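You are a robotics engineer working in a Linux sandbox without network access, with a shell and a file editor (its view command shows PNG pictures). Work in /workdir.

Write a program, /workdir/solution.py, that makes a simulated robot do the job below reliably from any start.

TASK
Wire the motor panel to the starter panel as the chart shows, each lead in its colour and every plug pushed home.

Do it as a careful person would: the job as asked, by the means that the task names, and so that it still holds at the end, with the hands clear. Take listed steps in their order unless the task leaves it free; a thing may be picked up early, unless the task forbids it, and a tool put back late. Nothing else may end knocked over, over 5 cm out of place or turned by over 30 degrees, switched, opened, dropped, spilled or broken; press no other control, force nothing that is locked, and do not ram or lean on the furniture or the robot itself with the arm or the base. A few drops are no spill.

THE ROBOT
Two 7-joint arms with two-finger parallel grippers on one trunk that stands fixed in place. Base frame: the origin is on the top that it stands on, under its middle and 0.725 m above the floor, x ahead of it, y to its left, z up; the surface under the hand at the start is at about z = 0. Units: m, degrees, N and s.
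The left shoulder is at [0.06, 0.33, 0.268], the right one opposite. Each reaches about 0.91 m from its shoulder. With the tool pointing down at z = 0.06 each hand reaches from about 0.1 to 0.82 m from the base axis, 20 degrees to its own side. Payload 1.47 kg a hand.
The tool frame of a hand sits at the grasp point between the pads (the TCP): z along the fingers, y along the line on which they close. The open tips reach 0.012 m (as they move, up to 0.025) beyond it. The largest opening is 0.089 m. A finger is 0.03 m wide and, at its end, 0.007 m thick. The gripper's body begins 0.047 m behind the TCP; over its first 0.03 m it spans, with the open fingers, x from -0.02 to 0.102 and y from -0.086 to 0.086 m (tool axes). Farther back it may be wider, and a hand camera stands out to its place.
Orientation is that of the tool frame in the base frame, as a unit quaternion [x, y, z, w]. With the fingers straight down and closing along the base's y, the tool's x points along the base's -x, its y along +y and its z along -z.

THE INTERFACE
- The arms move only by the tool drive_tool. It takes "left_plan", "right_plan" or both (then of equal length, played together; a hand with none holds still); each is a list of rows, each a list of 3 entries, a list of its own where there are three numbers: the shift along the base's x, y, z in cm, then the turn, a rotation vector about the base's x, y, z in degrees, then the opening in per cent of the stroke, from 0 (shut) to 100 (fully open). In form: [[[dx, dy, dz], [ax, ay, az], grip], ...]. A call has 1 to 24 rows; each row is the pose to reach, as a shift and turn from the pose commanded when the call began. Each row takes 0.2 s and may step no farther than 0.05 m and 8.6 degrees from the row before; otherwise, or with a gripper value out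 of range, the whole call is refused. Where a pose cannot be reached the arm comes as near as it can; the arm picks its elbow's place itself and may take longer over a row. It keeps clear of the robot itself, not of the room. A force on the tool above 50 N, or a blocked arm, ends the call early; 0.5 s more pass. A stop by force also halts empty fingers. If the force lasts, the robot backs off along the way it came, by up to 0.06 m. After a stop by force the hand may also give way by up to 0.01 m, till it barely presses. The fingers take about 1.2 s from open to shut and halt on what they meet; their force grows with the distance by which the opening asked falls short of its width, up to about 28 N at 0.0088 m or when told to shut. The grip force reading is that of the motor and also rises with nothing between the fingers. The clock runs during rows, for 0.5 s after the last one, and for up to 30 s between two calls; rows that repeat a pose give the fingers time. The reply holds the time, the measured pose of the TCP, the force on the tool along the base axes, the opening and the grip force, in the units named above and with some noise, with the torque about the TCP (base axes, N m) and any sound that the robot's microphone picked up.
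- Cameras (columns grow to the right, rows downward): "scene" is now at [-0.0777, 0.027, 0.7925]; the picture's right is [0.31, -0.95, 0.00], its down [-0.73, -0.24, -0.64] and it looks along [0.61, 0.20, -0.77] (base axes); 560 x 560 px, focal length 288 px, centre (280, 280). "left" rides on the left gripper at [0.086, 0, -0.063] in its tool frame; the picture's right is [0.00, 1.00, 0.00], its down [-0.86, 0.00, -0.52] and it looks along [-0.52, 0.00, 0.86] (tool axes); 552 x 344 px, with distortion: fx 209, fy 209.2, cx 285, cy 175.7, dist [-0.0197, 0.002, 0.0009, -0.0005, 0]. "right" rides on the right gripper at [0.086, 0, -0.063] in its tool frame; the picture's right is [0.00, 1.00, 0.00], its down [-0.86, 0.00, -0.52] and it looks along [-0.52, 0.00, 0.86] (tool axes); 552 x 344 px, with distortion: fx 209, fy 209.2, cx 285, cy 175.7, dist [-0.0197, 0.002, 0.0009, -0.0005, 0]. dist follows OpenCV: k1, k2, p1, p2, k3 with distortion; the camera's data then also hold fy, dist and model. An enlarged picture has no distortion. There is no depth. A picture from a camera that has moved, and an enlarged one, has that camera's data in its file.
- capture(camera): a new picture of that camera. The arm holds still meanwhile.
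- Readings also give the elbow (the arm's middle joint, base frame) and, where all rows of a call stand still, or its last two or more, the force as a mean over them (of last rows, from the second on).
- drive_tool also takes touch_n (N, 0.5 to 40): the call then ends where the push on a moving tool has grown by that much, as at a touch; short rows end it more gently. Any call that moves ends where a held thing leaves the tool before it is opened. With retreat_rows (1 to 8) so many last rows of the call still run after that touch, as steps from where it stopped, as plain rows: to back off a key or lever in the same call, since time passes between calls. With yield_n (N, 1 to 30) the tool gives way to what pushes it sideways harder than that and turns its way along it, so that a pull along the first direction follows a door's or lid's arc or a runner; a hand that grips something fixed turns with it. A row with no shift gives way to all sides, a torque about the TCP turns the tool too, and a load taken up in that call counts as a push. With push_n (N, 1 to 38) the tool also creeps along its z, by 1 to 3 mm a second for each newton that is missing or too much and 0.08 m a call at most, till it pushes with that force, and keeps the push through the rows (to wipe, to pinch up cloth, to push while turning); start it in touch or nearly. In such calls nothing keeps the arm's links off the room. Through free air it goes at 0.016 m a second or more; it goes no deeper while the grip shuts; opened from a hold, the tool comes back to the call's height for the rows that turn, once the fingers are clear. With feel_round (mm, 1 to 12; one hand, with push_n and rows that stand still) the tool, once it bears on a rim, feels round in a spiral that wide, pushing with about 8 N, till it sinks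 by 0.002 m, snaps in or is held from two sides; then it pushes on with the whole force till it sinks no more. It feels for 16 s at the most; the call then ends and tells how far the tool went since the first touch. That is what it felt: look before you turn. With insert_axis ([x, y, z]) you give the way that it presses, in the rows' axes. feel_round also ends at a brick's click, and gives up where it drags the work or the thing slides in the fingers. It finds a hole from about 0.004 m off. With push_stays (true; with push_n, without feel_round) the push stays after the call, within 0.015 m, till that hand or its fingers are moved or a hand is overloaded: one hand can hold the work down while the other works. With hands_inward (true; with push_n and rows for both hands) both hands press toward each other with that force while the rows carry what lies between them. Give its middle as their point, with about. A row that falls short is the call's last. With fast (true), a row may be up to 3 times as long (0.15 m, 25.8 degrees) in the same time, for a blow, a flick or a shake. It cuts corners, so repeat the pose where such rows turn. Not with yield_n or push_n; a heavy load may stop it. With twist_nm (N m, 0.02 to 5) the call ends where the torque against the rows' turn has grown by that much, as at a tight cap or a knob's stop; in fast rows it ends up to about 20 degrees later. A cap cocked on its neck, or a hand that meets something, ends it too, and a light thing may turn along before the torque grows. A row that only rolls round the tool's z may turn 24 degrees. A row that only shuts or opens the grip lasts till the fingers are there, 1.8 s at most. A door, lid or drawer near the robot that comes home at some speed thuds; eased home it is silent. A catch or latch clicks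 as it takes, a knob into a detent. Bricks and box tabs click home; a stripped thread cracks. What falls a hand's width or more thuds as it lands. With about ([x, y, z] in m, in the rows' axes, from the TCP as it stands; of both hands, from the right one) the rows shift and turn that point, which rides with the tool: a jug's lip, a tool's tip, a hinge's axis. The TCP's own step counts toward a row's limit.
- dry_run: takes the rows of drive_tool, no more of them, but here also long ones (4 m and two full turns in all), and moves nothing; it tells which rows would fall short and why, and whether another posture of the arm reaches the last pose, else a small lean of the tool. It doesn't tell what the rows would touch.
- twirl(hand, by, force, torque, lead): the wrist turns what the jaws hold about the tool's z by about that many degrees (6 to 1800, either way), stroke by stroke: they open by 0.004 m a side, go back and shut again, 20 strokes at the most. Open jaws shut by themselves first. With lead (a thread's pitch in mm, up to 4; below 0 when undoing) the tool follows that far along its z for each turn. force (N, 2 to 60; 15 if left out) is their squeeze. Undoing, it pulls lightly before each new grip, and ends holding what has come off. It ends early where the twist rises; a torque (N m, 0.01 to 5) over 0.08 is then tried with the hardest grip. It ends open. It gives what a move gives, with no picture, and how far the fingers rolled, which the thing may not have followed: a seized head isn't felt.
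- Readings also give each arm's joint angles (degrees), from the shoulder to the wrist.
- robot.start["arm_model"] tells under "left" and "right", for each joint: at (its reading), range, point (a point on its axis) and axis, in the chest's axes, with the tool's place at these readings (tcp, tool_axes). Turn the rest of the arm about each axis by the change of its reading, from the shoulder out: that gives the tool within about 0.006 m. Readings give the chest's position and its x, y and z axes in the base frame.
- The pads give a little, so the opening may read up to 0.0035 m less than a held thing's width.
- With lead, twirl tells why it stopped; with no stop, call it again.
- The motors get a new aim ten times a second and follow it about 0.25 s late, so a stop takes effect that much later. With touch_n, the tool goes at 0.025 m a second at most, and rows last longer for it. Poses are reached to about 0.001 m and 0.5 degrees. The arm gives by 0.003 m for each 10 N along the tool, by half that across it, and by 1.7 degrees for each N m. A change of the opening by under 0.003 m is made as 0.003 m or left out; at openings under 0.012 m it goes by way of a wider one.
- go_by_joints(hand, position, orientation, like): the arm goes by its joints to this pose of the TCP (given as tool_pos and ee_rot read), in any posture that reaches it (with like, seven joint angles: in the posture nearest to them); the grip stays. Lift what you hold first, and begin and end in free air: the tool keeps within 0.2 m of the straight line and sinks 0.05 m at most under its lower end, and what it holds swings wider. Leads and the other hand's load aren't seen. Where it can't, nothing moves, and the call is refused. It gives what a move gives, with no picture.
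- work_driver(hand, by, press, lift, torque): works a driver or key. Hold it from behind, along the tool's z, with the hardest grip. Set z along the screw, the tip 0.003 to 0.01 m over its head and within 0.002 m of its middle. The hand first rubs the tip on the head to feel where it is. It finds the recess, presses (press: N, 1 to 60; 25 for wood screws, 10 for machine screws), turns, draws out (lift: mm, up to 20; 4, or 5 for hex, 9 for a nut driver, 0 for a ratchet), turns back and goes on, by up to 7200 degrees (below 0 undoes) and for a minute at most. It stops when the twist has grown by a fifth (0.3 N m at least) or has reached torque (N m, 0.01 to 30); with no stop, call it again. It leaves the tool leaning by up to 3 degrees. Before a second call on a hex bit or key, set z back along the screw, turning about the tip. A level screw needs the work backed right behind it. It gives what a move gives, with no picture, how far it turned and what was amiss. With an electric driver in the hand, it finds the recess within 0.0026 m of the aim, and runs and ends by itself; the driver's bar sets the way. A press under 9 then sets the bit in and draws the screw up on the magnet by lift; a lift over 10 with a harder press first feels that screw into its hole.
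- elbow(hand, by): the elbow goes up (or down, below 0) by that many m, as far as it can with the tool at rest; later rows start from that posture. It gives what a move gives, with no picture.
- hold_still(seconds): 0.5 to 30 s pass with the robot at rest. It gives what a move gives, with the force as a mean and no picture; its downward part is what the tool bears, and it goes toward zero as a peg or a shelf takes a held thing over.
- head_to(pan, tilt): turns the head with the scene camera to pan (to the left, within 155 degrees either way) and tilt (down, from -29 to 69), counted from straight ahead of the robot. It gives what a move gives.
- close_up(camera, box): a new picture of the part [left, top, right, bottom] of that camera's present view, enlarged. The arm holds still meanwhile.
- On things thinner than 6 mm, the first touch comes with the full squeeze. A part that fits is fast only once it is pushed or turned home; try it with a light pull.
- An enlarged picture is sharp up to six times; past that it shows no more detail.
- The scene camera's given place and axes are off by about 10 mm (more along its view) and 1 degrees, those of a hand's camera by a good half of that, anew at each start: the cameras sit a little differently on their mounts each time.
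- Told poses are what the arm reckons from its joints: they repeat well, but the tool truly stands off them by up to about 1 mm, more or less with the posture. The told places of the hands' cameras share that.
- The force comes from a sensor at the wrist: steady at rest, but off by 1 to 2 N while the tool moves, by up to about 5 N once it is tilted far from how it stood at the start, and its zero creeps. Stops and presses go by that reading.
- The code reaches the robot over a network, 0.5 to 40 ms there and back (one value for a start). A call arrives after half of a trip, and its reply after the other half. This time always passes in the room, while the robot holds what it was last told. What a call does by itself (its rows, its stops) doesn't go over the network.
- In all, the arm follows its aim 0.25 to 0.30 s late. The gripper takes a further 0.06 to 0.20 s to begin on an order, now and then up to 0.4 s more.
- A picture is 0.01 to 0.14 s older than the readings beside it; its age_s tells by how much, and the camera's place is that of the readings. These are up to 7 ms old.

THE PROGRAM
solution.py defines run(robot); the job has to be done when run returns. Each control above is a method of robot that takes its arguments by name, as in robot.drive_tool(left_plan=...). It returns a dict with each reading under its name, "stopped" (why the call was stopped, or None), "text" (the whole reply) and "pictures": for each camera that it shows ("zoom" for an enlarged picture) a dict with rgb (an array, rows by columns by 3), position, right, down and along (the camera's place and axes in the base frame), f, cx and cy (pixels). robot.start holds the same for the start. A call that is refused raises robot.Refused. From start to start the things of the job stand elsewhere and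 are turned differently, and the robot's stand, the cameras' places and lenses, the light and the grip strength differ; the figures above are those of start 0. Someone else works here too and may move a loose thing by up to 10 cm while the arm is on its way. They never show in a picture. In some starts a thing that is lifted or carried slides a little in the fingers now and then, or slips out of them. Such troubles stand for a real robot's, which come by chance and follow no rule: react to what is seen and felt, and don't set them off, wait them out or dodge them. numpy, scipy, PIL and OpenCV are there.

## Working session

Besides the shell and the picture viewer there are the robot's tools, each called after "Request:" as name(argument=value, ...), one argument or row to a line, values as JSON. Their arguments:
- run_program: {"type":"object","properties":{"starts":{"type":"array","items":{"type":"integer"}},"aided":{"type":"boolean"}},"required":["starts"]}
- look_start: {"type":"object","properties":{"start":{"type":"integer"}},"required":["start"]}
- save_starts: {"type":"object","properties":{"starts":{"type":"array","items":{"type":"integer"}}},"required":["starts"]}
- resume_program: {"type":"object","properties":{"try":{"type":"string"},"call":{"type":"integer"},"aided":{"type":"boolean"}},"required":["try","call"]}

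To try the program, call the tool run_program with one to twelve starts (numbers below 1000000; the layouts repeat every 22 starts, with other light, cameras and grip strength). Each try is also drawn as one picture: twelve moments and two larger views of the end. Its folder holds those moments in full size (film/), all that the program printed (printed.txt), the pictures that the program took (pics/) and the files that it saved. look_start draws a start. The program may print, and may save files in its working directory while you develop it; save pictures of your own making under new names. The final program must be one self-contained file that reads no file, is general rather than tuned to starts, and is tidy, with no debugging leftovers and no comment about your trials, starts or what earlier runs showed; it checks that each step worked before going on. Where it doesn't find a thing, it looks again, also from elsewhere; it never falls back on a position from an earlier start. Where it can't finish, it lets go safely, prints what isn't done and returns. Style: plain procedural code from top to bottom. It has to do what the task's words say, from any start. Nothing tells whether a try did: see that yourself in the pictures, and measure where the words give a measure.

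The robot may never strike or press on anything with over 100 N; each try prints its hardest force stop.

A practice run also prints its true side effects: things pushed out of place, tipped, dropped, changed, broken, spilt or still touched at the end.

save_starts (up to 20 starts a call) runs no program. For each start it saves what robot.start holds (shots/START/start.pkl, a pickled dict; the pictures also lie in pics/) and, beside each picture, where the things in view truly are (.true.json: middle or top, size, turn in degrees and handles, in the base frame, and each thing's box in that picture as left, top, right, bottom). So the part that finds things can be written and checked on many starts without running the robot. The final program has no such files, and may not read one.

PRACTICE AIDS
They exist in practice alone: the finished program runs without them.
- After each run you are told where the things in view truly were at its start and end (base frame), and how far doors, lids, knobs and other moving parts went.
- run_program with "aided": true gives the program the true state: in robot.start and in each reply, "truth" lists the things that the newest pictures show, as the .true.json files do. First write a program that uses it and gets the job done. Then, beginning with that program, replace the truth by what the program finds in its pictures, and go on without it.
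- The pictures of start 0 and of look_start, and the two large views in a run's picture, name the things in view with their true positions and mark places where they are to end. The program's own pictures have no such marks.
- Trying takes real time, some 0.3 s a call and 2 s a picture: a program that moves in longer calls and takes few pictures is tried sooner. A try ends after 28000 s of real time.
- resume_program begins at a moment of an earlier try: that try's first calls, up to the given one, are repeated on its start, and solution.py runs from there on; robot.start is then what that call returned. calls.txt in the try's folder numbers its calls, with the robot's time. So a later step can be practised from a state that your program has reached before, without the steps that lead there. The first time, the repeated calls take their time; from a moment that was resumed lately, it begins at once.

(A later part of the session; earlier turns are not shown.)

```bash
cd /workdir; ls; wc -l src/*; cat build.sh; cat src/p0_head.py src/p4_move.py
```

```text
build.sh
dev_run_survey.py
dev_trace.py
exp1.py
exp2.py
exp3.py
exp_begin.py
exp_cals.py
exp_common.py
exp_h1.py
exp_h2.py
exp_ops.py
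mkcal.py
pics
runs
shots
solution.py
src
src_v1
src_v2
start0
steps.txt
tmp
   44 src/p0_head.py
   51 src/p1_cam.py
   99 src/p2_sock.py
  191 src/p3_leads.py
   70 src/p3z_chart.py
  116 src/p4_move.py
   57 src/p5_start.py
  207 src/p6_plan.py
  267 src/p7_work.py
 1102 total
#!/bin/bash
cd /workdir; cat src/p*.py dev_trace.py > solution.py; python -m pyflakes solution.py 2>/dev/null; python -c "import ast;ast.parse(open('/workdir/solution.py').read())"; wc -l solution.py
"""Wires the motor panel to the starter panel as the chart shows."""
from itertools import product

import cv2
import numpy as np
from scipy import ndimage
from scipy.optimize import least_squares, linear_sum_assignment
from scipy.spatial.transform import Rotation as Rot

UP = np.array([0.0, 0.0, 1.0])

# The leads' colours in print, as shares of the paper's red, green and blue.
INKS = {'brown': (0.57, 0.42, 0.35), 'black': (0.31, 0.31, 0.33), 'grey': (0.72, 0.75, 0.79), 'red': (0.92, 0.31, 0.31),
        'yellow': (1.0, 0.92, 0.2), 'blue': (0.27, 0.48, 0.94), 'green': (0.27, 0.72, 0.36)}
COLOURS = list(INKS)

# The panels: height and spacing of the sockets, and the size of a panel's box.
SOCKET_Z, PITCH = 0.05, 0.034
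PANEL_HALF, PANEL_DEPTH, PANEL_TOP = 0.127, 0.062, 0.112

# A plug, measured along its axis from its middle toward the pin.
PIN_TIP, BODY_FRONT, BODY_REAR, PLUG_REAR = 0.0285, 0.012, -0.0205, -0.0285
PLUG_WIDTH, PLUG_Z = 0.0124, 0.0062
EVERY_YAW = range(0, 360, 10)

# A cord is followed in steps; so many of them lead from a plug to its middle.
CORD_STEP, HALF_CORD = 0.0075, 25

# The left arm and its hand.
SHOULDER = np.array([0.06, 0.33, 0.268])
POSTURE = [5, 0, 0, 110, 35, 70, 80]
CAMERA_IN_TOOL = np.array([0.086, 0, -0.063])
FINGER_TIP = 0.0257
OPEN, AJAR, NARROW, SHUT = 100, 24, 17, 0

# The work: how far behind its middle a plug is gripped, the height of the hand that carries it, the room that the
# fingers need beside a wired cord, and how far out from the panels the strip of table lies that no wired cord covers.
GRIP_BACK, CARRY_Z, ROOM, STRIP = 0.011, 0.145, 0.04, 0.225

# The height of the hand at which a lead hangs free, held by a plug and by the middle of its cord.
HANG_BY_PLUG, HANG_BY_CORD = 0.42, 0.245

# How far out from a panel the fingers shut to push on a plug's rear.
BEHIND_PLUG = 0.053


# ---------------------------------------------------------------- moving the left hand

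def attitude(angles):
    """The tool pointing down with its camera toward +y, leant toward -y (pitch) and +x (roll), then turned (yaw)."""
    yaw, pitch, roll = angles
    return Rot.from_euler('xyz', [-pitch, -roll, yaw], degrees=True) * Rot.from_matrix([[0, 1, 0], [1, 0, 0], [0, 0, -1]])


def tool_at(job):
    return np.array(job['now']['left_tool_pos'])


def drive(job, rows, **options):
    """Plays rows on the left arm and notes what was heard; tells whether they ran to their end."""
    job['now'] = job['robot'].drive_tool(left_plan=rows, **options)
    job['heard'] += ''.join(line for line in job['now']['text'].split('\n') if line.startswith('heard'))
    trace(job)
    return not job['now']['stopped']


def stay(job, count=1, **options):
    """Plays rows that stand still: time for the fingers, or for a push."""
    return drive(job, [[[0, 0, 0], [0, 0, 0], job['opening']]] * count, **options)


def set_opening(job, opening):
    job['opening'] = opening
    stay(job)


def rows_to(job, points, angles, shares):
    """Rows for these shares of the way to the last point; points before it bend the way toward them."""
    back, rows = Rot.from_quat(job['now']['left_ee_rot']).inv(), []
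    for share in shares:
        shifts = np.vstack([tool_at(job), points]) - tool_at(job)
        while len(shifts) > 1:
            shifts = shifts[:-1] + share * np.diff(shifts, axis=0)
        turn = attitude(job['angles'] + share * np.subtract(angles, job['angles'])) * back
        rows.append([(100 * shifts[0]).tolist(), turn.as_rotvec(degrees=True).tolist(), job['opening']])
    return rows


def read_angles(job, yaw_near):
    """The tool's yaw, pitch and roll, with the yaw counted within half a turn of the given one."""
    turn = Rot.from_quat(job['now']['left_ee_rot']) * attitude((0, 0, 0)).inv()
    pitch, roll, yaw = turn.as_euler('xyz', degrees=True) * [-1, -1, 1]
    return np.array([yaw_near + (yaw - yaw_near + 180) % 360 - 180, pitch, roll])


def move(job, position, angles=None, opening=None, **options):
    """Moves the tool in a straight line; tells whether it arrived."""
    angles = job['angles'] if angles is None else np.array(angles, float)
    job['opening'] = job['opening'] if opening is None else opening
    share = 0
    while share < 1:
        job['angles'] = read_angles(job, job['angles'][0])
        count = int(max(np.linalg.norm(position - tool_at(job)) / 0.04, np.abs(angles - job['angles']).sum() / 7.5)) + 1
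        shares = np.arange(1, min(count, 22) + 1) / count
        share, aim = shares[-1], job['angles'] + shares[-1] * (angles - job['angles'])
        arrived = drive(job, rows_to(job, position, angles, shares), **options)
        job['angles'] = read_angles(job, (aim[0] + job['angles'][0]) / 2)
        if not arrived or np.abs(job['angles'] - aim).max() > 4:
            return False
    job['angles'] = angles
    return np.linalg.norm(tool_at(job) - position) < 0.005


def glide(job, points, angles):
    """Moves the tool along a curve so gently that a hanging lead does not swing; tells whether it arrived."""
    job['angles'] = read_angles(job, job['angles'][0])
    rows = rows_to(job, points, angles, (1 - np.cos(np.linspace(0, np.pi, 25)[1:])) / 2)
    steps = np.linalg.norm(np.diff([row[:2] for row in rows], axis=0), axis=2).max(0)
    if steps[0] > 4.9 or steps[1] > 8.4:
        return move(job, points[-1], angles)
    arrived = drive(job, rows)
    job['angles'] = read_angles(job, (angles[0] + job['angles'][0]) / 2)
    return arrived and np.linalg.norm(tool_at(job) - points[-1]) < 0.02


def go_by_joints(job, position, angles):
    """Takes the empty hand to a pose with the arm in its usual posture."""
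    try:
        job['now'] = job['robot'].go_by_joints(hand='left', position=list(position), orientation=attitude(angles).as_quat().tolist(),
                                               like=POSTURE)
        job['angles'] = np.array(angles, float)
    except job['robot'].Refused as refusal:
        log('! refused', refusal)


def look(job, box=None):
    """A picture of the left hand's camera, whole or a part of it enlarged."""
    if box is None:
        return job['robot'].capture(camera='left')['pictures']['left']
    return job['robot'].close_up(camera='left', box=list(box))['pictures']['zoom']


def aim_camera(job, target, angles, distance, below):
    """Moves the camera to where it sees a point from that far, so many degrees below the picture's middle."""
    slant = np.radians(31 + below)
    seen_at = CAMERA_IN_TOOL + distance * np.array([-np.sin(slant), 0, np.cos(slant)])
    return move(job, target - attitude(angles).apply(seen_at), angles)


def in_reach(position, turn):
    """Whether the wrist is neither too near the shoulder nor too far from it, with the tool in this pose."""
    axis = turn.apply(UP)
    arm = position - 0.247 * axis - SHOULDER
    return 0.156 < np.linalg.norm(arm - 0.076 * unit(arm - (arm @ axis) * axis)) < 0.64


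def least_lean(position, yaw=0, pitch=0):
    """The angles that reach a point with the tool leaning least toward +x."""
    choices = [(yaw, pitch + lean * np.sin(np.radians(yaw)), lean * np.cos(np.radians(yaw))) for lean in range(0, 60, 5)]
    return next((angles for angles in choices if in_reach(position + [0.01, 0, 0.01], attitude(angles))), choices[-1])
```

```bash
cd /workdir; cat src/p7_work.py
```

```text
# ---------------------------------------------------------------- handling leads

def holds_plug(job):
    return 0.0105 < job['now']['left_gripper_width'] < 0.0138


def holds_anything(job):
    return job['opening'] == SHUT and job['now']['left_gripper_width'] > 0.0012


def let_go(job):
    """Opens the fingers a little and draws the hand up."""
    set_opening(job, AJAR)
    move(job, tool_at(job) - 0.025 * attitude(job['angles']).apply(UP), touch_n=8)
    move(job, np.r_[tool_at(job)[:2], max(CARRY_Z, tool_at(job)[2])])


def come_down(job, position, angles):
    """Brings the hand down along its fingers to a pose, or till it touches; tells whether it got near."""
    axis = attitude(angles).apply(UP)
    guarded = 0.07 if room(job, position) < ROOM else 0.024
    if move(job, position - 0.072 * axis, angles) and (guarded > 0.05 or move(job, position - guarded * axis)):
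        move(job, position, touch_n=4)
    return np.linalg.norm(tool_at(job) - position) < 0.008


def take_plug(job, plug):
    """Looks closely at a plug and grips it; tells whether it is held. Notes how deep in the fingers it sits."""
    position, angles = grip_pose(job, grip_point(plug), plug['yaw'])
    if not move(job, position + attitude(angles).apply([-0.02, 0, FINGER_TIP - CARRY_Z]), angles, AJAR):
        return False
    view = table_view(camera(look(job, (170, 48, 400, 192)), job['mount']), job['panels'], plug['at'], 0.065, 0.065, 0.0006)
    near = [seen for seen in find_plugs(view, plug['colour'], np.degrees(plug['yaw']) + np.arange(-20, 21, 10))
            if np.linalg.norm(seen['at'] - plug['at']) < 0.015]
    log('   near', [(p['at'][:2].round(4), round(np.degrees(p['yaw'])), round(p['score'], 2), round(clutter([view], p), 2)) for p in near])
    if not near or near[0]['score'] < 0.62:
        return False
    angles = np.add(angles, [np.degrees(np.arcsin(np.sin(near[0]['yaw'] - plug['yaw']))), 0, 0])
    for height in (0.005, 0.007) if clutter([view], near[0]) > 0.03 else (0.0018, 0.006):
        position = np.r_[grip_point(near[0])[:2], FINGER_TIP + height]
        if not (come_down(job, position, angles) if job['opening'] == AJAR else move(job, position, opening=AJAR)):
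            break
        set_opening(job, SHUT)
        if holds_plug(job):
            job['depth'] = tool_at(job)[2] - PLUG_Z
            return True
        job['opening'] = NARROW + 8
        stay(job)
    let_go(job)
    return False


def take_cord(job, pinch):
    """Pinches a cord that lies on the table or hangs just over its edge; tells whether it is held."""
    position, angles = pinch['pose']
    axis = attitude(angles).apply(UP)
    if move(job, position - 0.14 * axis, angles, NARROW) and come_down(job, position - 0.001 * UP, angles):
        if not job['now']['stopped']:
            move(job, position - 0.012 * UP, touch_n=3)
        set_opening(job, SHUT)
        if holds_anything(job) and job['now']['left_gripper_width'] < 0.006:
            return True
    let_go(job)
    return False


def socket_pose(job, socket, out):
    """The hand's place and angles that hold a plug in line with a socket, its grip point so far out from the panel."""
    panel = job['panels'][socket // 7]
    return job['sockets'][socket] + out * panel_axes(panel)[1] + job['depth'] * UP, (np.degrees(panel[3]), 0, 0)


def grip_at_socket(job, socket, out):
    """Comes down from above and shuts the fingers so far in front of a socket; tells whether something is between them."""
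    job['depth'] = FINGER_TIP + 0.0018 - PLUG_Z
    position, angles = socket_pose(job, socket, out)
    if move(job, np.r_[position[:2], CARRY_Z], angles, AJAR) and come_down(job, position, angles):
        set_opening(job, SHUT)
    return holds_anything(job)


def lift_lead(job, hang, yaw, over):
    """Lifts the held lead till it hangs free, and carries it over a point of the table; tells whether it got there."""
    x, y, _ = tool_at(job)
    taut = np.array([x, y, hang - 0.12])
    clear = np.array([min(x, job['sockets'][13, 0]), min(y, over[1]), hang + 0.075])
    there = np.r_[over[:2], clear[2]]
    first_yaw = min(yaw, 60 + np.degrees(np.arctan2(y - SHOULDER[1], x - SHOULDER[0])))
    return (move(job, np.r_[x, y, max(0.11, tool_at(job)[2])]) and move(job, taut, least_lean(taut, first_yaw))
            and glide(job, [taut + 0.1 * UP, clear], least_lean(clear, first_yaw)) and holds_anything(job)
            and glide(job, [there], least_lean(there, yaw)) and holds_anything(job))


def put_down(job, place, yaw):
    """Sets what is held down on the table at this place and lets go."""
    if holds_anything(job):
        low = np.r_[place[:2], FINGER_TIP + 0.007]
        move(job, np.r_[tool_at(job)[:2], max(CARRY_Z, tool_at(job)[2])])
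        move(job, np.r_[place[:2], CARRY_Z], least_lean(np.r_[place[:2], CARRY_Z], yaw))
        come_down(job, low, job['angles'])
    let_go(job)


def fetch(job, step):
    """Draws a lead out by the middle of its cord and lays it in the free strip, where its plugs can be taken."""
    job['misses'].append(step['point'])
    if not take_cord(job, step):
        return
    landing, edge = step['landing'], step['landing'][1] + 0.12
    move(job, np.r_[tool_at(job)[:2], max(tool_at(job)[2], FINGER_TIP) + 0.012])
    if step['buried']:
        move(job, tool_at(job) + step['outward'] * np.clip((edge - tool_at(job)[1]) / max(step['outward'][1], 0.1), 0, 0.11))
    end = np.r_[landing[:2], 0] + [0.215, -0.005, 0]
    if lift_lead(job, HANG_BY_CORD, -180, end - [0.215, 0, 0]):
        glide(job, [end + [-0.215, 0, 0.21], end + [-0.07, 0, 0.2], end + [0, 0, 0.12], end + 0.05 * UP], least_lean(end + 0.1 * UP, -180))
        move(job, end + 0.036 * UP, touch_n=4)
        let_go(job)
    else:
        put_down(job, end, job['angles'][0])


# ---------------------------------------------------------------- plugging in

def push(job, socket, force):
    """Pushes along a socket's axis; tells whether the plug has snapped home."""
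    if 'snap' not in job['heard']:
        stay(job, 12, push_n=force, insert_axis=(-panel_axes(job['panels'][socket // 7])[1]).tolist())
    return 'snap' in job['heard']


def ease_off(job, socket):
    """Takes back what is left of a push."""
    out = panel_axes(job['panels'][socket // 7])[1]
    if np.dot(job['now']['left_contact_force'], out) > 4:
        drive(job, [[(0.3 * k * out).tolist(), [0, 0, 0], job['opening']] for k in range(1, 6)], touch_n=3)


def find_hole(job, socket):
    """Feels for a socket's hole with the held plug's pin, and sets the hand straight again; tells whether the pin is in."""
    out = panel_axes(job['panels'][socket // 7])[1]
    before, angles = socket_pose(job, socket, GRIP_BACK + PIN_TIP + 0.006)
    for width in (4, 9):
        if not (move(job, before, angles, touch_n=8) and holds_plug(job)):
            break
        look(job, (205, 215, 365, 315))
        stay(job, 3, push_n=12, insert_axis=(-out).tolist(), feel_round=width)
        if 'snap' in job['heard']:
            return True
        if (before - tool_at(job)) @ out > 0.0095:
            pin = np.array([-GRIP_BACK - BODY_FRONT - 0.008, 0, job['depth']])
            move(job, tool_at(job) + Rot.from_quat(job['now']['left_ee_rot']).apply(pin) - attitude(angles).apply(pin), angles)
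            return True
        look(job, (205, 215, 365, 315))
        move(job, tool_at(job) + 0.02 * out, angles)
    return False


def insert(job, socket):
    """Puts the held plug into a socket and lets go; tells whether its pin went in."""
    job['heard'] = ''
    above, angles = socket_pose(job, socket, GRIP_BACK + PIN_TIP + 0.012)
    if not (move(job, above + 0.02 * UP, angles) and holds_plug(job) and find_hole(job, socket)):
        return False
    if not push(job, socket, 24):
        look(job, (205, 215, 365, 315))
        ease_off(job, socket)
        set_opening(job, AJAR)
        job['depth'] = FINGER_TIP + 0.0018 - PLUG_Z
        move(job, *socket_pose(job, socket, BEHIND_PLUG), touch_n=8)
        set_opening(job, SHUT)
        look(job, (205, 215, 365, 315))
        if not (holds_anything(job) and (push(job, socket, 24) or push(job, socket, 30))):
            job['unsure'] = True
        log('! second push', job['heard'])
    ease_off(job, socket)
    let_go(job)
    return True


def wire(job, step):
    """Takes a plug, from the table or out of a socket, and plugs it in; a first plug's lead is laid out on the way."""
    socket, colour = step['socket'], step['colour']
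    if 'unplug' in step:
        job['unplugged'].append(colour)
        if not (grip_at_socket(job, step['unplug'], GRIP_BACK + BODY_FRONT + 0.002) and holds_plug(job)):
            job['unsure'] = True
            let_go(job)
            return
        move(job, tool_at(job) + [0, 0.03, 0])
        move(job, tool_at(job) + [0, 0.05, 0.08])
        job['seated'].discard(step['unplug'])
        job['heard'] = ''
        job['hangs'][colour][1] = np.clip(job['hangs'][colour][1] + 0.8 * step['missed by'], -0.06, 0.13)
    elif not take_plug(job, step['plug']):
        job['misses'].append(grip_point(step['plug']))
        return
    elif 'landing' in step:
        job['lay'][colour] = (55, 15)[(len(job['lay']) + int(job['sockets'][0, 0] * 1e5)) % 2]
        job['hangs'][colour] = -np.array([0.046, 0.041 * handedness(step['plug'])]) @ plug_axes(np.radians(job['lay'][colour]))
    front, angles = socket_pose(job, socket, GRIP_BACK + PIN_TIP + 0.022)
    front[2] = CARRY_Z
    if 'landing' in step:
        job['misses'].append(step['landing'])
        LAY_YAW = job['lay'][colour]
        over = step['landing'] * [1, 1, 0] - job['hangs'][colour]
        bend = step['landing'] * [1, 1, 0] + [0.22, -job['hangs'][colour][1], 0.26]
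        fallback = (step['landing'] + [0.22, -0.02, 0], 55)
        log('! lay', LAY_YAW, handedness(step['plug']) if 'plug' in step else 0, job['hangs'][colour][:2].round(3))
        arrived = (lift_lead(job, HANG_BY_PLUG, LAY_YAW, over) and look(job, (165, 0, 405, 150)) and look(job, (165, 0, 405, 150))
                   and glide(job, [over + 0.38 * UP, bend], least_lean(bend, LAY_YAW)) and move(job, front, angles))
    else:
        fallback = (grip_point(step['plug']), job['angles'][0])
        arrived = move(job, np.r_[tool_at(job)[:2], CARRY_Z]) and move(job, front, angles)
    job['unsure'] |= 'pop' in job['heard']
    if arrived and holds_plug(job) and insert(job, socket):
        job['seated'].add(socket)
    else:
        log('! not inserted')
        job['unsure'] = True
        put_down(job, *fallback)


def check_sockets(job, confirmed):
    """Looks at all sockets. A plug that is doubtful is felt for and pushed again; tells whether all 14 are home."""
    job['heard'], job['unsure'], changed = '', False, False
    for socket, proud in plugs_proud(job).items():
        if proud is not None and proud < 0.0032:
            job['seated'].add(socket)
        elif (socket in job['seated'] or proud is not None) and confirmed.count(socket) < (1 if proud is None else 3):
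            log('! press', socket)
            changed, job['heard'] = True, ''
            if grip_at_socket(job, socket, BEHIND_PLUG):
                push(job, socket, 24 + 3 * confirmed.count(socket))
                ease_off(job, socket)
                confirmed.append(socket)
                job['seated'].add(socket)
            else:
                job['seated'].discard(socket)
            let_go(job)
    job['unsure'] = changed


def run(robot):
    job = {'robot': robot, 'now': robot.start, 'opening': OPEN, 'angles': np.zeros(3), 'mount': np.zeros(6), 'seated': set(),
           'misses': [], 'unplugged': [], 'hangs': {colour: np.zeros(3) for colour in COLOURS}, 'lay': {}, 'heard': '', 'unsure': False}
    if not restore(job):
        park_right_hand(robot)
        if not (find_panels(job) and measure_panels(job) and read_wiring(job)):
            print('Nothing is wired: the panels or the chart could not be made out.')
            return
    confirmed = []
    for _ in range(STEPS):
        keep(job)
        if job['unsure'] or 'pop' in job['heard'] or not open_leads(job):
            check_sockets(job, confirmed)
            if not (job['unsure'] or open_leads(job)):
                break
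        if open_leads(job):
            step = next_step(job)
            if step is None:
                break
            log('STEP', {k: (v['colour'], v['at'][:2].round(3), round(np.degrees(v['yaw']))) if k == 'plug' else v[1][:2] if k == 'pose' else v[:2].round(3) if isinstance(v, np.ndarray) else v for k, v in step.items() if k != 'outward' and (k != 'colour' or 'plug' not in step)})
            (wire if 'socket' in step else fetch)(job, step)
    keep(job)
    print('seated', len(job['seated']), job['now']['clock'])
```

```bash
cd /workdir; cat src/p5_start.py src/p6_plan.py; cat dev_trace.py
```

```text
# ---------------------------------------------------------------- getting ready

def park_right_hand(robot):
    shift = np.array([0.48, -0.14, 0.48]) - robot.start['right_tool_pos']
    count = min(int(np.linalg.norm(shift) / 0.04) + 1, 24)
    robot.drive_tool(right_plan=[[(100 * shift * k / count).tolist(), [0, 0, 0], OPEN] for k in range(1, count + 1)])


def find_panels(job):
    """Looks for the two rows of sockets; tells whether they were found."""
    go_by_joints(job, [0.5, 0.21, 0.25], (0, 35, 0))
    for x, y, pitch, distance in ((0.5, 0.07, 35, 0.32), (0.5, 0.07, 45, 0.29), (0.44, 0.1, 35, 0.36), (0.56, 0.04, 35, 0.36)):
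        aim_camera(job, np.array([x, y, SOCKET_Z]), (0, pitch, 0), distance, -15)
        rows = find_socket_rows(camera(look(job), job['mount']))
        if len(rows) == 2:
            job['panels'] = [np.r_[row[3], np.arctan2(*(row[6] - row[0])[1::-1]), np.linalg.norm(row[6] - row[0]) / 6] for row in rows]
            return True
    return False


def measure_panels(job):
    """Measures the sockets' places from several sides and takes the pictures of their labels."""
    pics, fronts = [], {}
    for extra in (0, 0.03):
        for n, yaw, pitch, below in ((0, 0, 50, -20), (0, -28, 30, -10), (0, 0, 5, 8), (1, 0, 5, 8), (1, 28, 30, -10), (1, 0, 50, -20)):
            aim_camera(job, job['panels'][n][:3], (yaw, pitch, 0), 0.22 + extra, below)
            pics.append(look(job))
            if pitch == 50:
                fronts[n] = look(job, (145, 20, 425, 196))
        job['mount'], job['panels'], count, error = calibrate(pics, job['panels'], job['mount'])
        log(job['mount'].tolist(), [p.tolist() for p in job['panels']], count, error)
        if count >= 35 and error < 0.25:
            job['sockets'] = np.vstack([panel_sockets(panel) for panel in job['panels']])
            job['labels'] = [label for n in (0, 1) for label in socket_labels(camera(fronts[n], job['mount']), job['panels'][n])]
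            return True
    return False


def read_wiring(job):
    """Reads the chart behind the panels, and works out the line that each cord will take once it is wired."""
    for shift, pitch, box in (((0, 0, 0), 59, (135, 45, 445, 240)), ((0.05, 0.04, 0), 62, (105, 25, 465, 250)),
                              ((-0.05, 0.06, 0.03), 55, (85, 10, 485, 260)), ((0, 0.1, 0), 65, (45, 0, 525, 300))):
        move(job, job['panels'][1][:3] + [-0.01, 0.075, 0.27] + shift, (0, pitch, 0))
        job['wiring'] = read_chart(camera(look(job, box), job['mount']), job['labels'])
        if job['wiring']:
            job['arcs'] = {colour: cord_arc(*job['sockets'][list(pair)]) for colour, pair in job['wiring'].items()}
            return True
    return False


def cord_arc(first, second):
    """The outline, seen from above and in mm, of a lead that hangs between two sockets."""
    half, turn = (second - first) / 2, np.linspace(0, np.pi, 20)[:, None]
    bulge = (0.042 + np.sin(turn) * (0.245 - 1.03 * np.linalg.norm(half))) * unit(np.cross(UP, half))
    return np.float32(1000 * np.vstack([second, first + half + np.cos(turn) * half + bulge, first])[:, :2])


# ---------------------------------------------------------------- what lies where

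def empty_sockets(job, colour):
    return [n for n in job['wiring'][colour] if n not in job['seated']]


def open_leads(job):
    return [colour for colour in COLOURS if empty_sockets(job, colour)]


def look_down(job, place, pitch, box):
    """The hand's camera, taken to this place and looking down."""
    angles = least_lean(place - attitude((0, pitch, 10)).apply(CAMERA_IN_TOOL), 0, pitch)
    position = place - attitude(angles).apply(CAMERA_IN_TOOL)
    if abs(job['now']['left_joint angles'][2]) > 60 or not move(job, position, angles, OPEN):
        log('! posture', job['now']['left_joint angles'][2])
        free = np.array([np.clip(tool_at(job)[0], 0.4, 0.6), 0.25, 0.33])
        move(job, free, opening=OPEN)
        go_by_joints(job, free, (0, 0, 0))
        move(job, position, angles)
    return camera(look(job, box), job['mount'])


def view_table(job, x, out, z):
    """A view of the table from above x, so far out from the panels and so high."""
    y = job['sockets'][:, 1].mean() + out
    cam = look_down(job, np.array([x, y, z]), -16, (105, 0, 465, 224))
    middle = [x + z * cam['axes'][2, 0] / 2, y - 0.01, PLUG_Z]
    return table_view(cam, job['panels'], middle, 0.6 * z, 0.53 * z, 0.0026 * z)


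def in_socket(job, view, plug):
    """Whether a plug in a table view is one that sits in a socket, and is only seen against the table."""
    eye = view['from']
    behind = eye + (job['sockets'][list(job['wiring'][plug['colour']])] + [0, 0.025, 0] - eye) * eye[2] / (eye[2] - SOCKET_Z)
    return in_footprint(behind, plug['at'], 0, 0.08, 0.034)


def survey(job, colours, places, at_least):
    """Looks at the table from these places till the loose plugs of these leads are found; returns the views and the plugs."""
    views, found = [], {colour: [] for colour in colours}
    for place in places:
        views.append(view_table(job, *place))
        for colour in colours:
            seen = [plug for plug in find_plugs(views[-1], colour) if plug['score'] > 0.5 and not in_socket(job, views[-1], plug)]
            found[colour] = distinct(found[colour] + seen)[:len(empty_sockets(job, colour))]
        if len(views) >= at_least and all(plugs and plugs[0]['score'] > 0.7 for plugs in found.values()):
            break
    plugs = [dict(plug, **follow_cord(views, plug)) for plugs in found.values() for plug in plugs]
    return views, [plug for plug in plugs if plug['shows'][:HALF_CORD].mean() > 0.35 or plug['score'] > 0.8]


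def plugs_proud(job):
    """Looks at the sockets from straight above: how far the right plug stands short of home in each, None if it does not show."""
    proud = {}
    for first, panel in zip((0, 7), job['panels']):
        out = panel_axes(panel)[1]
        cam = look_down(job, panel[:3] + 0.025 * out + 0.21 * UP, -5, (130, 0, 440, 194))
        view = table_view(cam, job['panels'], panel[:3] + 0.02 * out, 0.135, 0.05, 0.0005)
        for colour, pair in job['wiring'].items():
            socket = pair[first // 7]
            offsets = [np.array(panel_axes(panel)) @ (plug['at'] - job['sockets'][socket] - (BODY_FRONT + 0.002) * out)
                       for plug in find_plugs(view, colour, [np.degrees(panel[3])]) if plug['score'] > 0.4]
            proud[socket] = next((offset[1] for offset in offsets if abs(offset[0]) < 0.005 and -0.006 < offset[1] < 0.016), None)
    log('! proud', [None if proud[n] is None else round(1000 * proud[n], 1) for n in range(14)])
    return proud


# ---------------------------------------------------------------- what to do next

def grip_point(plug):
    return plug['at'] - GRIP_BACK * plug_axes(plug['yaw'])[0]


def handedness(plug):
    """A cord keeps its bend: 1 if it turns left on its way from this plug, -1 if it turns right."""
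    return 1 if plug['headings'][HALF_CORD] > plug['headings'][0] else -1


def outline(plugs):
    """Points along these plugs and their halves of the cords."""
    lines = [[plug['at'] + np.outer(np.linspace(PLUG_REAR, PIN_TIP, 9), plug_axes(plug['yaw'])[0]), plug['cord'][:HALF_CORD + 1]]
             for plug in plugs]
    return np.vstack([[[9, 9, 0]], *(part for line in lines for part in line)])


def in_footprint(points, middle, yaw, length, width):
    """Whether any of these points lies in a box round a point of the table."""
    return bool((np.abs((points - middle) @ plug_axes(yaw).T) < [length / 2, width / 2]).all(1).any())


def room(job, point):
    """How far a point lies outside the arcs of the wired leads."""
    arcs = [arc for colour, arc in job['arcs'].items() if not empty_sockets(job, colour)]
    return min((-cv2.pointPolygonTest(arc, (1000 * point[:2]).tolist(), True) / 1000 for arc in arcs), default=1)


def clutter(views, plug):
    """How much lies where the fingers come down beside a plug."""
    sides = np.outer([-1, 1], np.linspace(0.0105, 0.02, 6)).ravel()
    points = grip_point(plug) + np.array(list(product(np.linspace(-0.016, 0.016, 17), sides))) @ plug_axes(plug['yaw'])
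    return views_at(views, [view['solid'] for view in views], points).mean()


def hits_panel(panel, points):
    along, out = ((points - panel[:3]) @ np.transpose(panel_axes(panel))).T
    return np.any((np.abs(along) < PANEL_HALF + 0.004) & (out < 0.004) & (out > -PANEL_DEPTH - 0.004) & (points[:, 2] < PANEL_TOP + 0.004))


def grip_pose(job, point, yaw, pitches=(0,)):
    """The hand's place and angles with its fingertips on a point of the table; None if the arm or the panels do not allow it."""
    hand = [*product(np.linspace(-0.03, 0.04, 5), np.linspace(-0.066, 0.066, 7), (-0.047, -0.085)),
            *product((0.07, 0.102), (-0.025, 0.025), (-0.047,)), *product((-0.02, 0.02), (-0.03, 0.03), (0,))]
    for pitch in pitches:
        angles = ((np.degrees(yaw) + 265) % 360 - 265, pitch, 0)
        turn = attitude(angles)
        position = point * [1, 1, 0] - turn.apply([0.011 * np.sign(pitch), 0, FINGER_TIP])
        body = position + turn.apply(hand)
        if (all(in_reach(position - back * turn.apply(UP), turn) for back in (0, 0.12)) and body[:, 2].min() > 0.006
                and not any(hits_panel(panel, body) for panel in job['panels'])):
            return position, angles
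    return None


def common_trouble(job, point):
    """What counts against a grip at a point: wired cords close by, and grips that failed there."""
    return 12 * ramp(ROOM - room(job, point), 0, 0.02) + 3 * sum(np.linalg.norm(point - miss) < 0.012 for miss in job['misses'])


def plug_trouble(job, views, plugs, plug):
    """How hard a plug is to take: 0 if it lies free."""
    point = grip_point(plug)
    if grip_pose(job, point, plug['yaw']) is None:
        return 50
    crowded = any(in_footprint(outline([other])[1:8], point, plug['yaw'], 0.04, 0.049) for other in plugs if other is not plug)
    return common_trouble(job, point) + 10 * clutter(views, plug) + 10 * crowded + 12 * ramp(-plug['score'], -0.74, -0.62)


def pinches(job, plugs, plug):
    """Places near the middle of a plug's cord where it could be pinched, each with how hard that is."""
    others = outline([other for other in plugs if other['colour'] != plug['colour']])
    for n in range(HALF_CORD - 6, HALF_CORD + 1):
        point, heading = plug['cord'][n], plug['headings'][n:n + 2].mean()
        yaw = heading + handedness(plug) * np.pi / 2
        pose = grip_pose(job, point, yaw, sorted(range(-50, 51, 5), key=abs))
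        if pose and plug['shows'][n - 1:n + 2].mean() > 0.4:
            crowded = 8 * in_footprint(others, point, yaw, 0.036, 0.022) + 2 * in_footprint(others, point, yaw, 0.04, 0.038)
            yield (common_trouble(job, point) + crowded + 0.25 * (HALF_CORD - n) + abs(pose[1][1]) / 20,
                   {'point': point, 'pose': pose, 'outward': unit(point - plug['at'])})


def landing_place(job, plugs, colour, spans, best):
    """The cost and the place in the free strip for a lead's hanging end, one of these spans short of its starter socket."""
    others, choices = outline([other for other in plugs if other['colour'] != colour]), []
    for span in spans:
        spot = job['sockets'][job['wiring'][colour][1]] * [1, 1, 0] + [-span, STRIP, PLUG_Z]
        if job['sockets'][0, 0] + 0.06 < spot[0] < job['sockets'][13, 0] - 0.17:
            crowded = ramp(0.065 - np.linalg.norm(others - spot - [GRIP_BACK, 0, 0], axis=1).min(), 0, 0.05)
            tried = sum(np.linalg.norm(spot - miss) < 0.015 for miss in job['misses'])
            choices.append((4 * crowded + 10 * abs(span - best) + tried, spot))
    return min(choices, key=lambda choice: choice[0])


def ways_forward(job, views, plugs, colour):
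    """The steps that would advance a lead, each with its cost."""
    own, empty = [plug for plug in plugs if plug['colour'] == colour], empty_sockets(job, colour)
    starter = job['wiring'][colour][1]
    cost, landing = landing_place(job, plugs, colour, np.arange(0.13, 0.245, 0.01), 0.21)
    if len(empty) == 1:
        seated, = set(job['wiring'][colour]) - set(empty)
        missed_by = own[0]['at'][1] - landing[1] if own and own[0]['score'] > 0.7 else 0.07
        again = (6 + 2 * job['unplugged'].count(colour),
                 {'unplug': seated, 'colour': colour, 'socket': starter, 'landing': landing, 'missed by': missed_by})
        return [(plug_trouble(job, views, plugs, plug), {'plug': plug, 'colour': colour, 'socket': empty[0]}) for plug in own] + [again]
    under = any(lies_under(views, plug, other) for plug in own for other in plugs if other['colour'] != colour)
    spot_cost, spot = landing_place(job, plugs, colour, np.arange(-0.05, 0.45, 0.01), 0.21)
    ways = []
    for plug in own:
        base = 3.5 * under + 3 * abs(plug['at'][0] - job['sockets'][4, 0])
        ways.append((base + plug_trouble(job, views, plugs, plug) + cost + 1.2 * (handedness(plug) < 0),
                     {'plug': plug, 'colour': colour, 'socket': starter, 'landing': landing}))
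        buried = min(room(job, each['at']) for each in own) < 0.02
        ways += [(base + 3 + max(cost, spot_cost) + trouble, dict(pinch, colour=colour, landing=spot, buried=buried))
                 for trouble, pinch in pinches(job, plugs, plug)]
    return ways


def next_step(job):
    """Looks at the table and chooses what to do, finishing a begun lead first; None if nothing can be done."""
    near, far = job['sockets'][[0, 13], 0]
    begun = [colour for colour in open_leads(job) if len(empty_sockets(job, colour)) == 1 and job['unplugged'].count(colour) < 4][:1]
    wide = sorted([(near + 0.01, 0.166, 0.47), (far - 0.07, 0.166, 0.47)], key=lambda place: abs(place[0] - tool_at(job)[0]))
    close = [((near + far) / 2, 0.17, 0.33), (far + 0.01, 0.13, 0.32), (near - 0.06, 0.08, 0.33)]
    searches = [(open_leads(job), wide + close, 2, 10), (open_leads(job), close + wide, 5, 20)]
    if begun:
        searches.insert(0, (begun, [(job['sockets'][job['wiring'][begun[0]][1], 0] - 0.18, 0.17, 0.36)], 1, 1.5))
    for colours, places, at_least, limit in searches:
        views, plugs = survey(job, colours, places, at_least)
        ways = [way for colour in begun or colours for way in ways_forward(job, views, plugs, colour)]
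        log('survey', len(views), *('\n      %s %s yaw %.0f s%.2f/%.2f t%.1f' % (p['colour'], p['at'][:2].round(3), np.degrees(p['yaw']), p['score'], p['shows'][:HALF_CORD].mean(), plug_trouble(job, views, plugs, p)) for p in plugs))
        log('   plan', [(round(c, 1), 'UN' if 'unplug' in s else s['colour'].upper() if 'plug' in s else s['colour']) for c, s in sorted(ways, key=lambda w: w[0])][:14])
        cost, step = min(ways, key=lambda way: way[0], default=(np.inf, None))
        if cost < limit:
            return step
    return None


import os, pickle
STEPS = int(open('/workdir/steps.txt').read())


def log(*a):
    open('log.txt', 'a').write(' '.join(str(x) for x in a) + '\n')


def trace(job):
    r = job['now']
    extra = [l[:130] for l in r['text'].split('\n') if not l.startswith(('left_', 'right_', 'chest', 'head pan', 'clock', 'left joints', 'right joints', 'hardest', 'stops so'))]
    log('      ', r['clock'], r['left_tool_pos'], np.round(read_angles(job, job['angles'][0])), 'F', r['left_contact_force'], 'w', r['left_gripper_width'], extra or '', 'J', [round(a) for a in r.get('left_joint angles', [])])


def keep(job):
    pickle.dump({k: v for k, v in job.items() if k not in ('robot', 'now')}, open('job_%07.1f.pkl' % job['now']['clock'], 'wb'))


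def restore(job):
    if job['now']['clock'] < 5:
        return False
    import glob
    run = open('/workdir/resume.txt').read().strip()
    f = min(glob.glob(f'/workdir/runs/{run}/job_*.pkl'), key=lambda f: abs(float(f[-11:-4]) - job['now']['clock']))
    job.update(pickle.load(open(f, 'rb')))
    log('restored', f)
    return True


np.set_printoptions(precision=4, suppress=True, linewidth=170, legacy='1.25')
```

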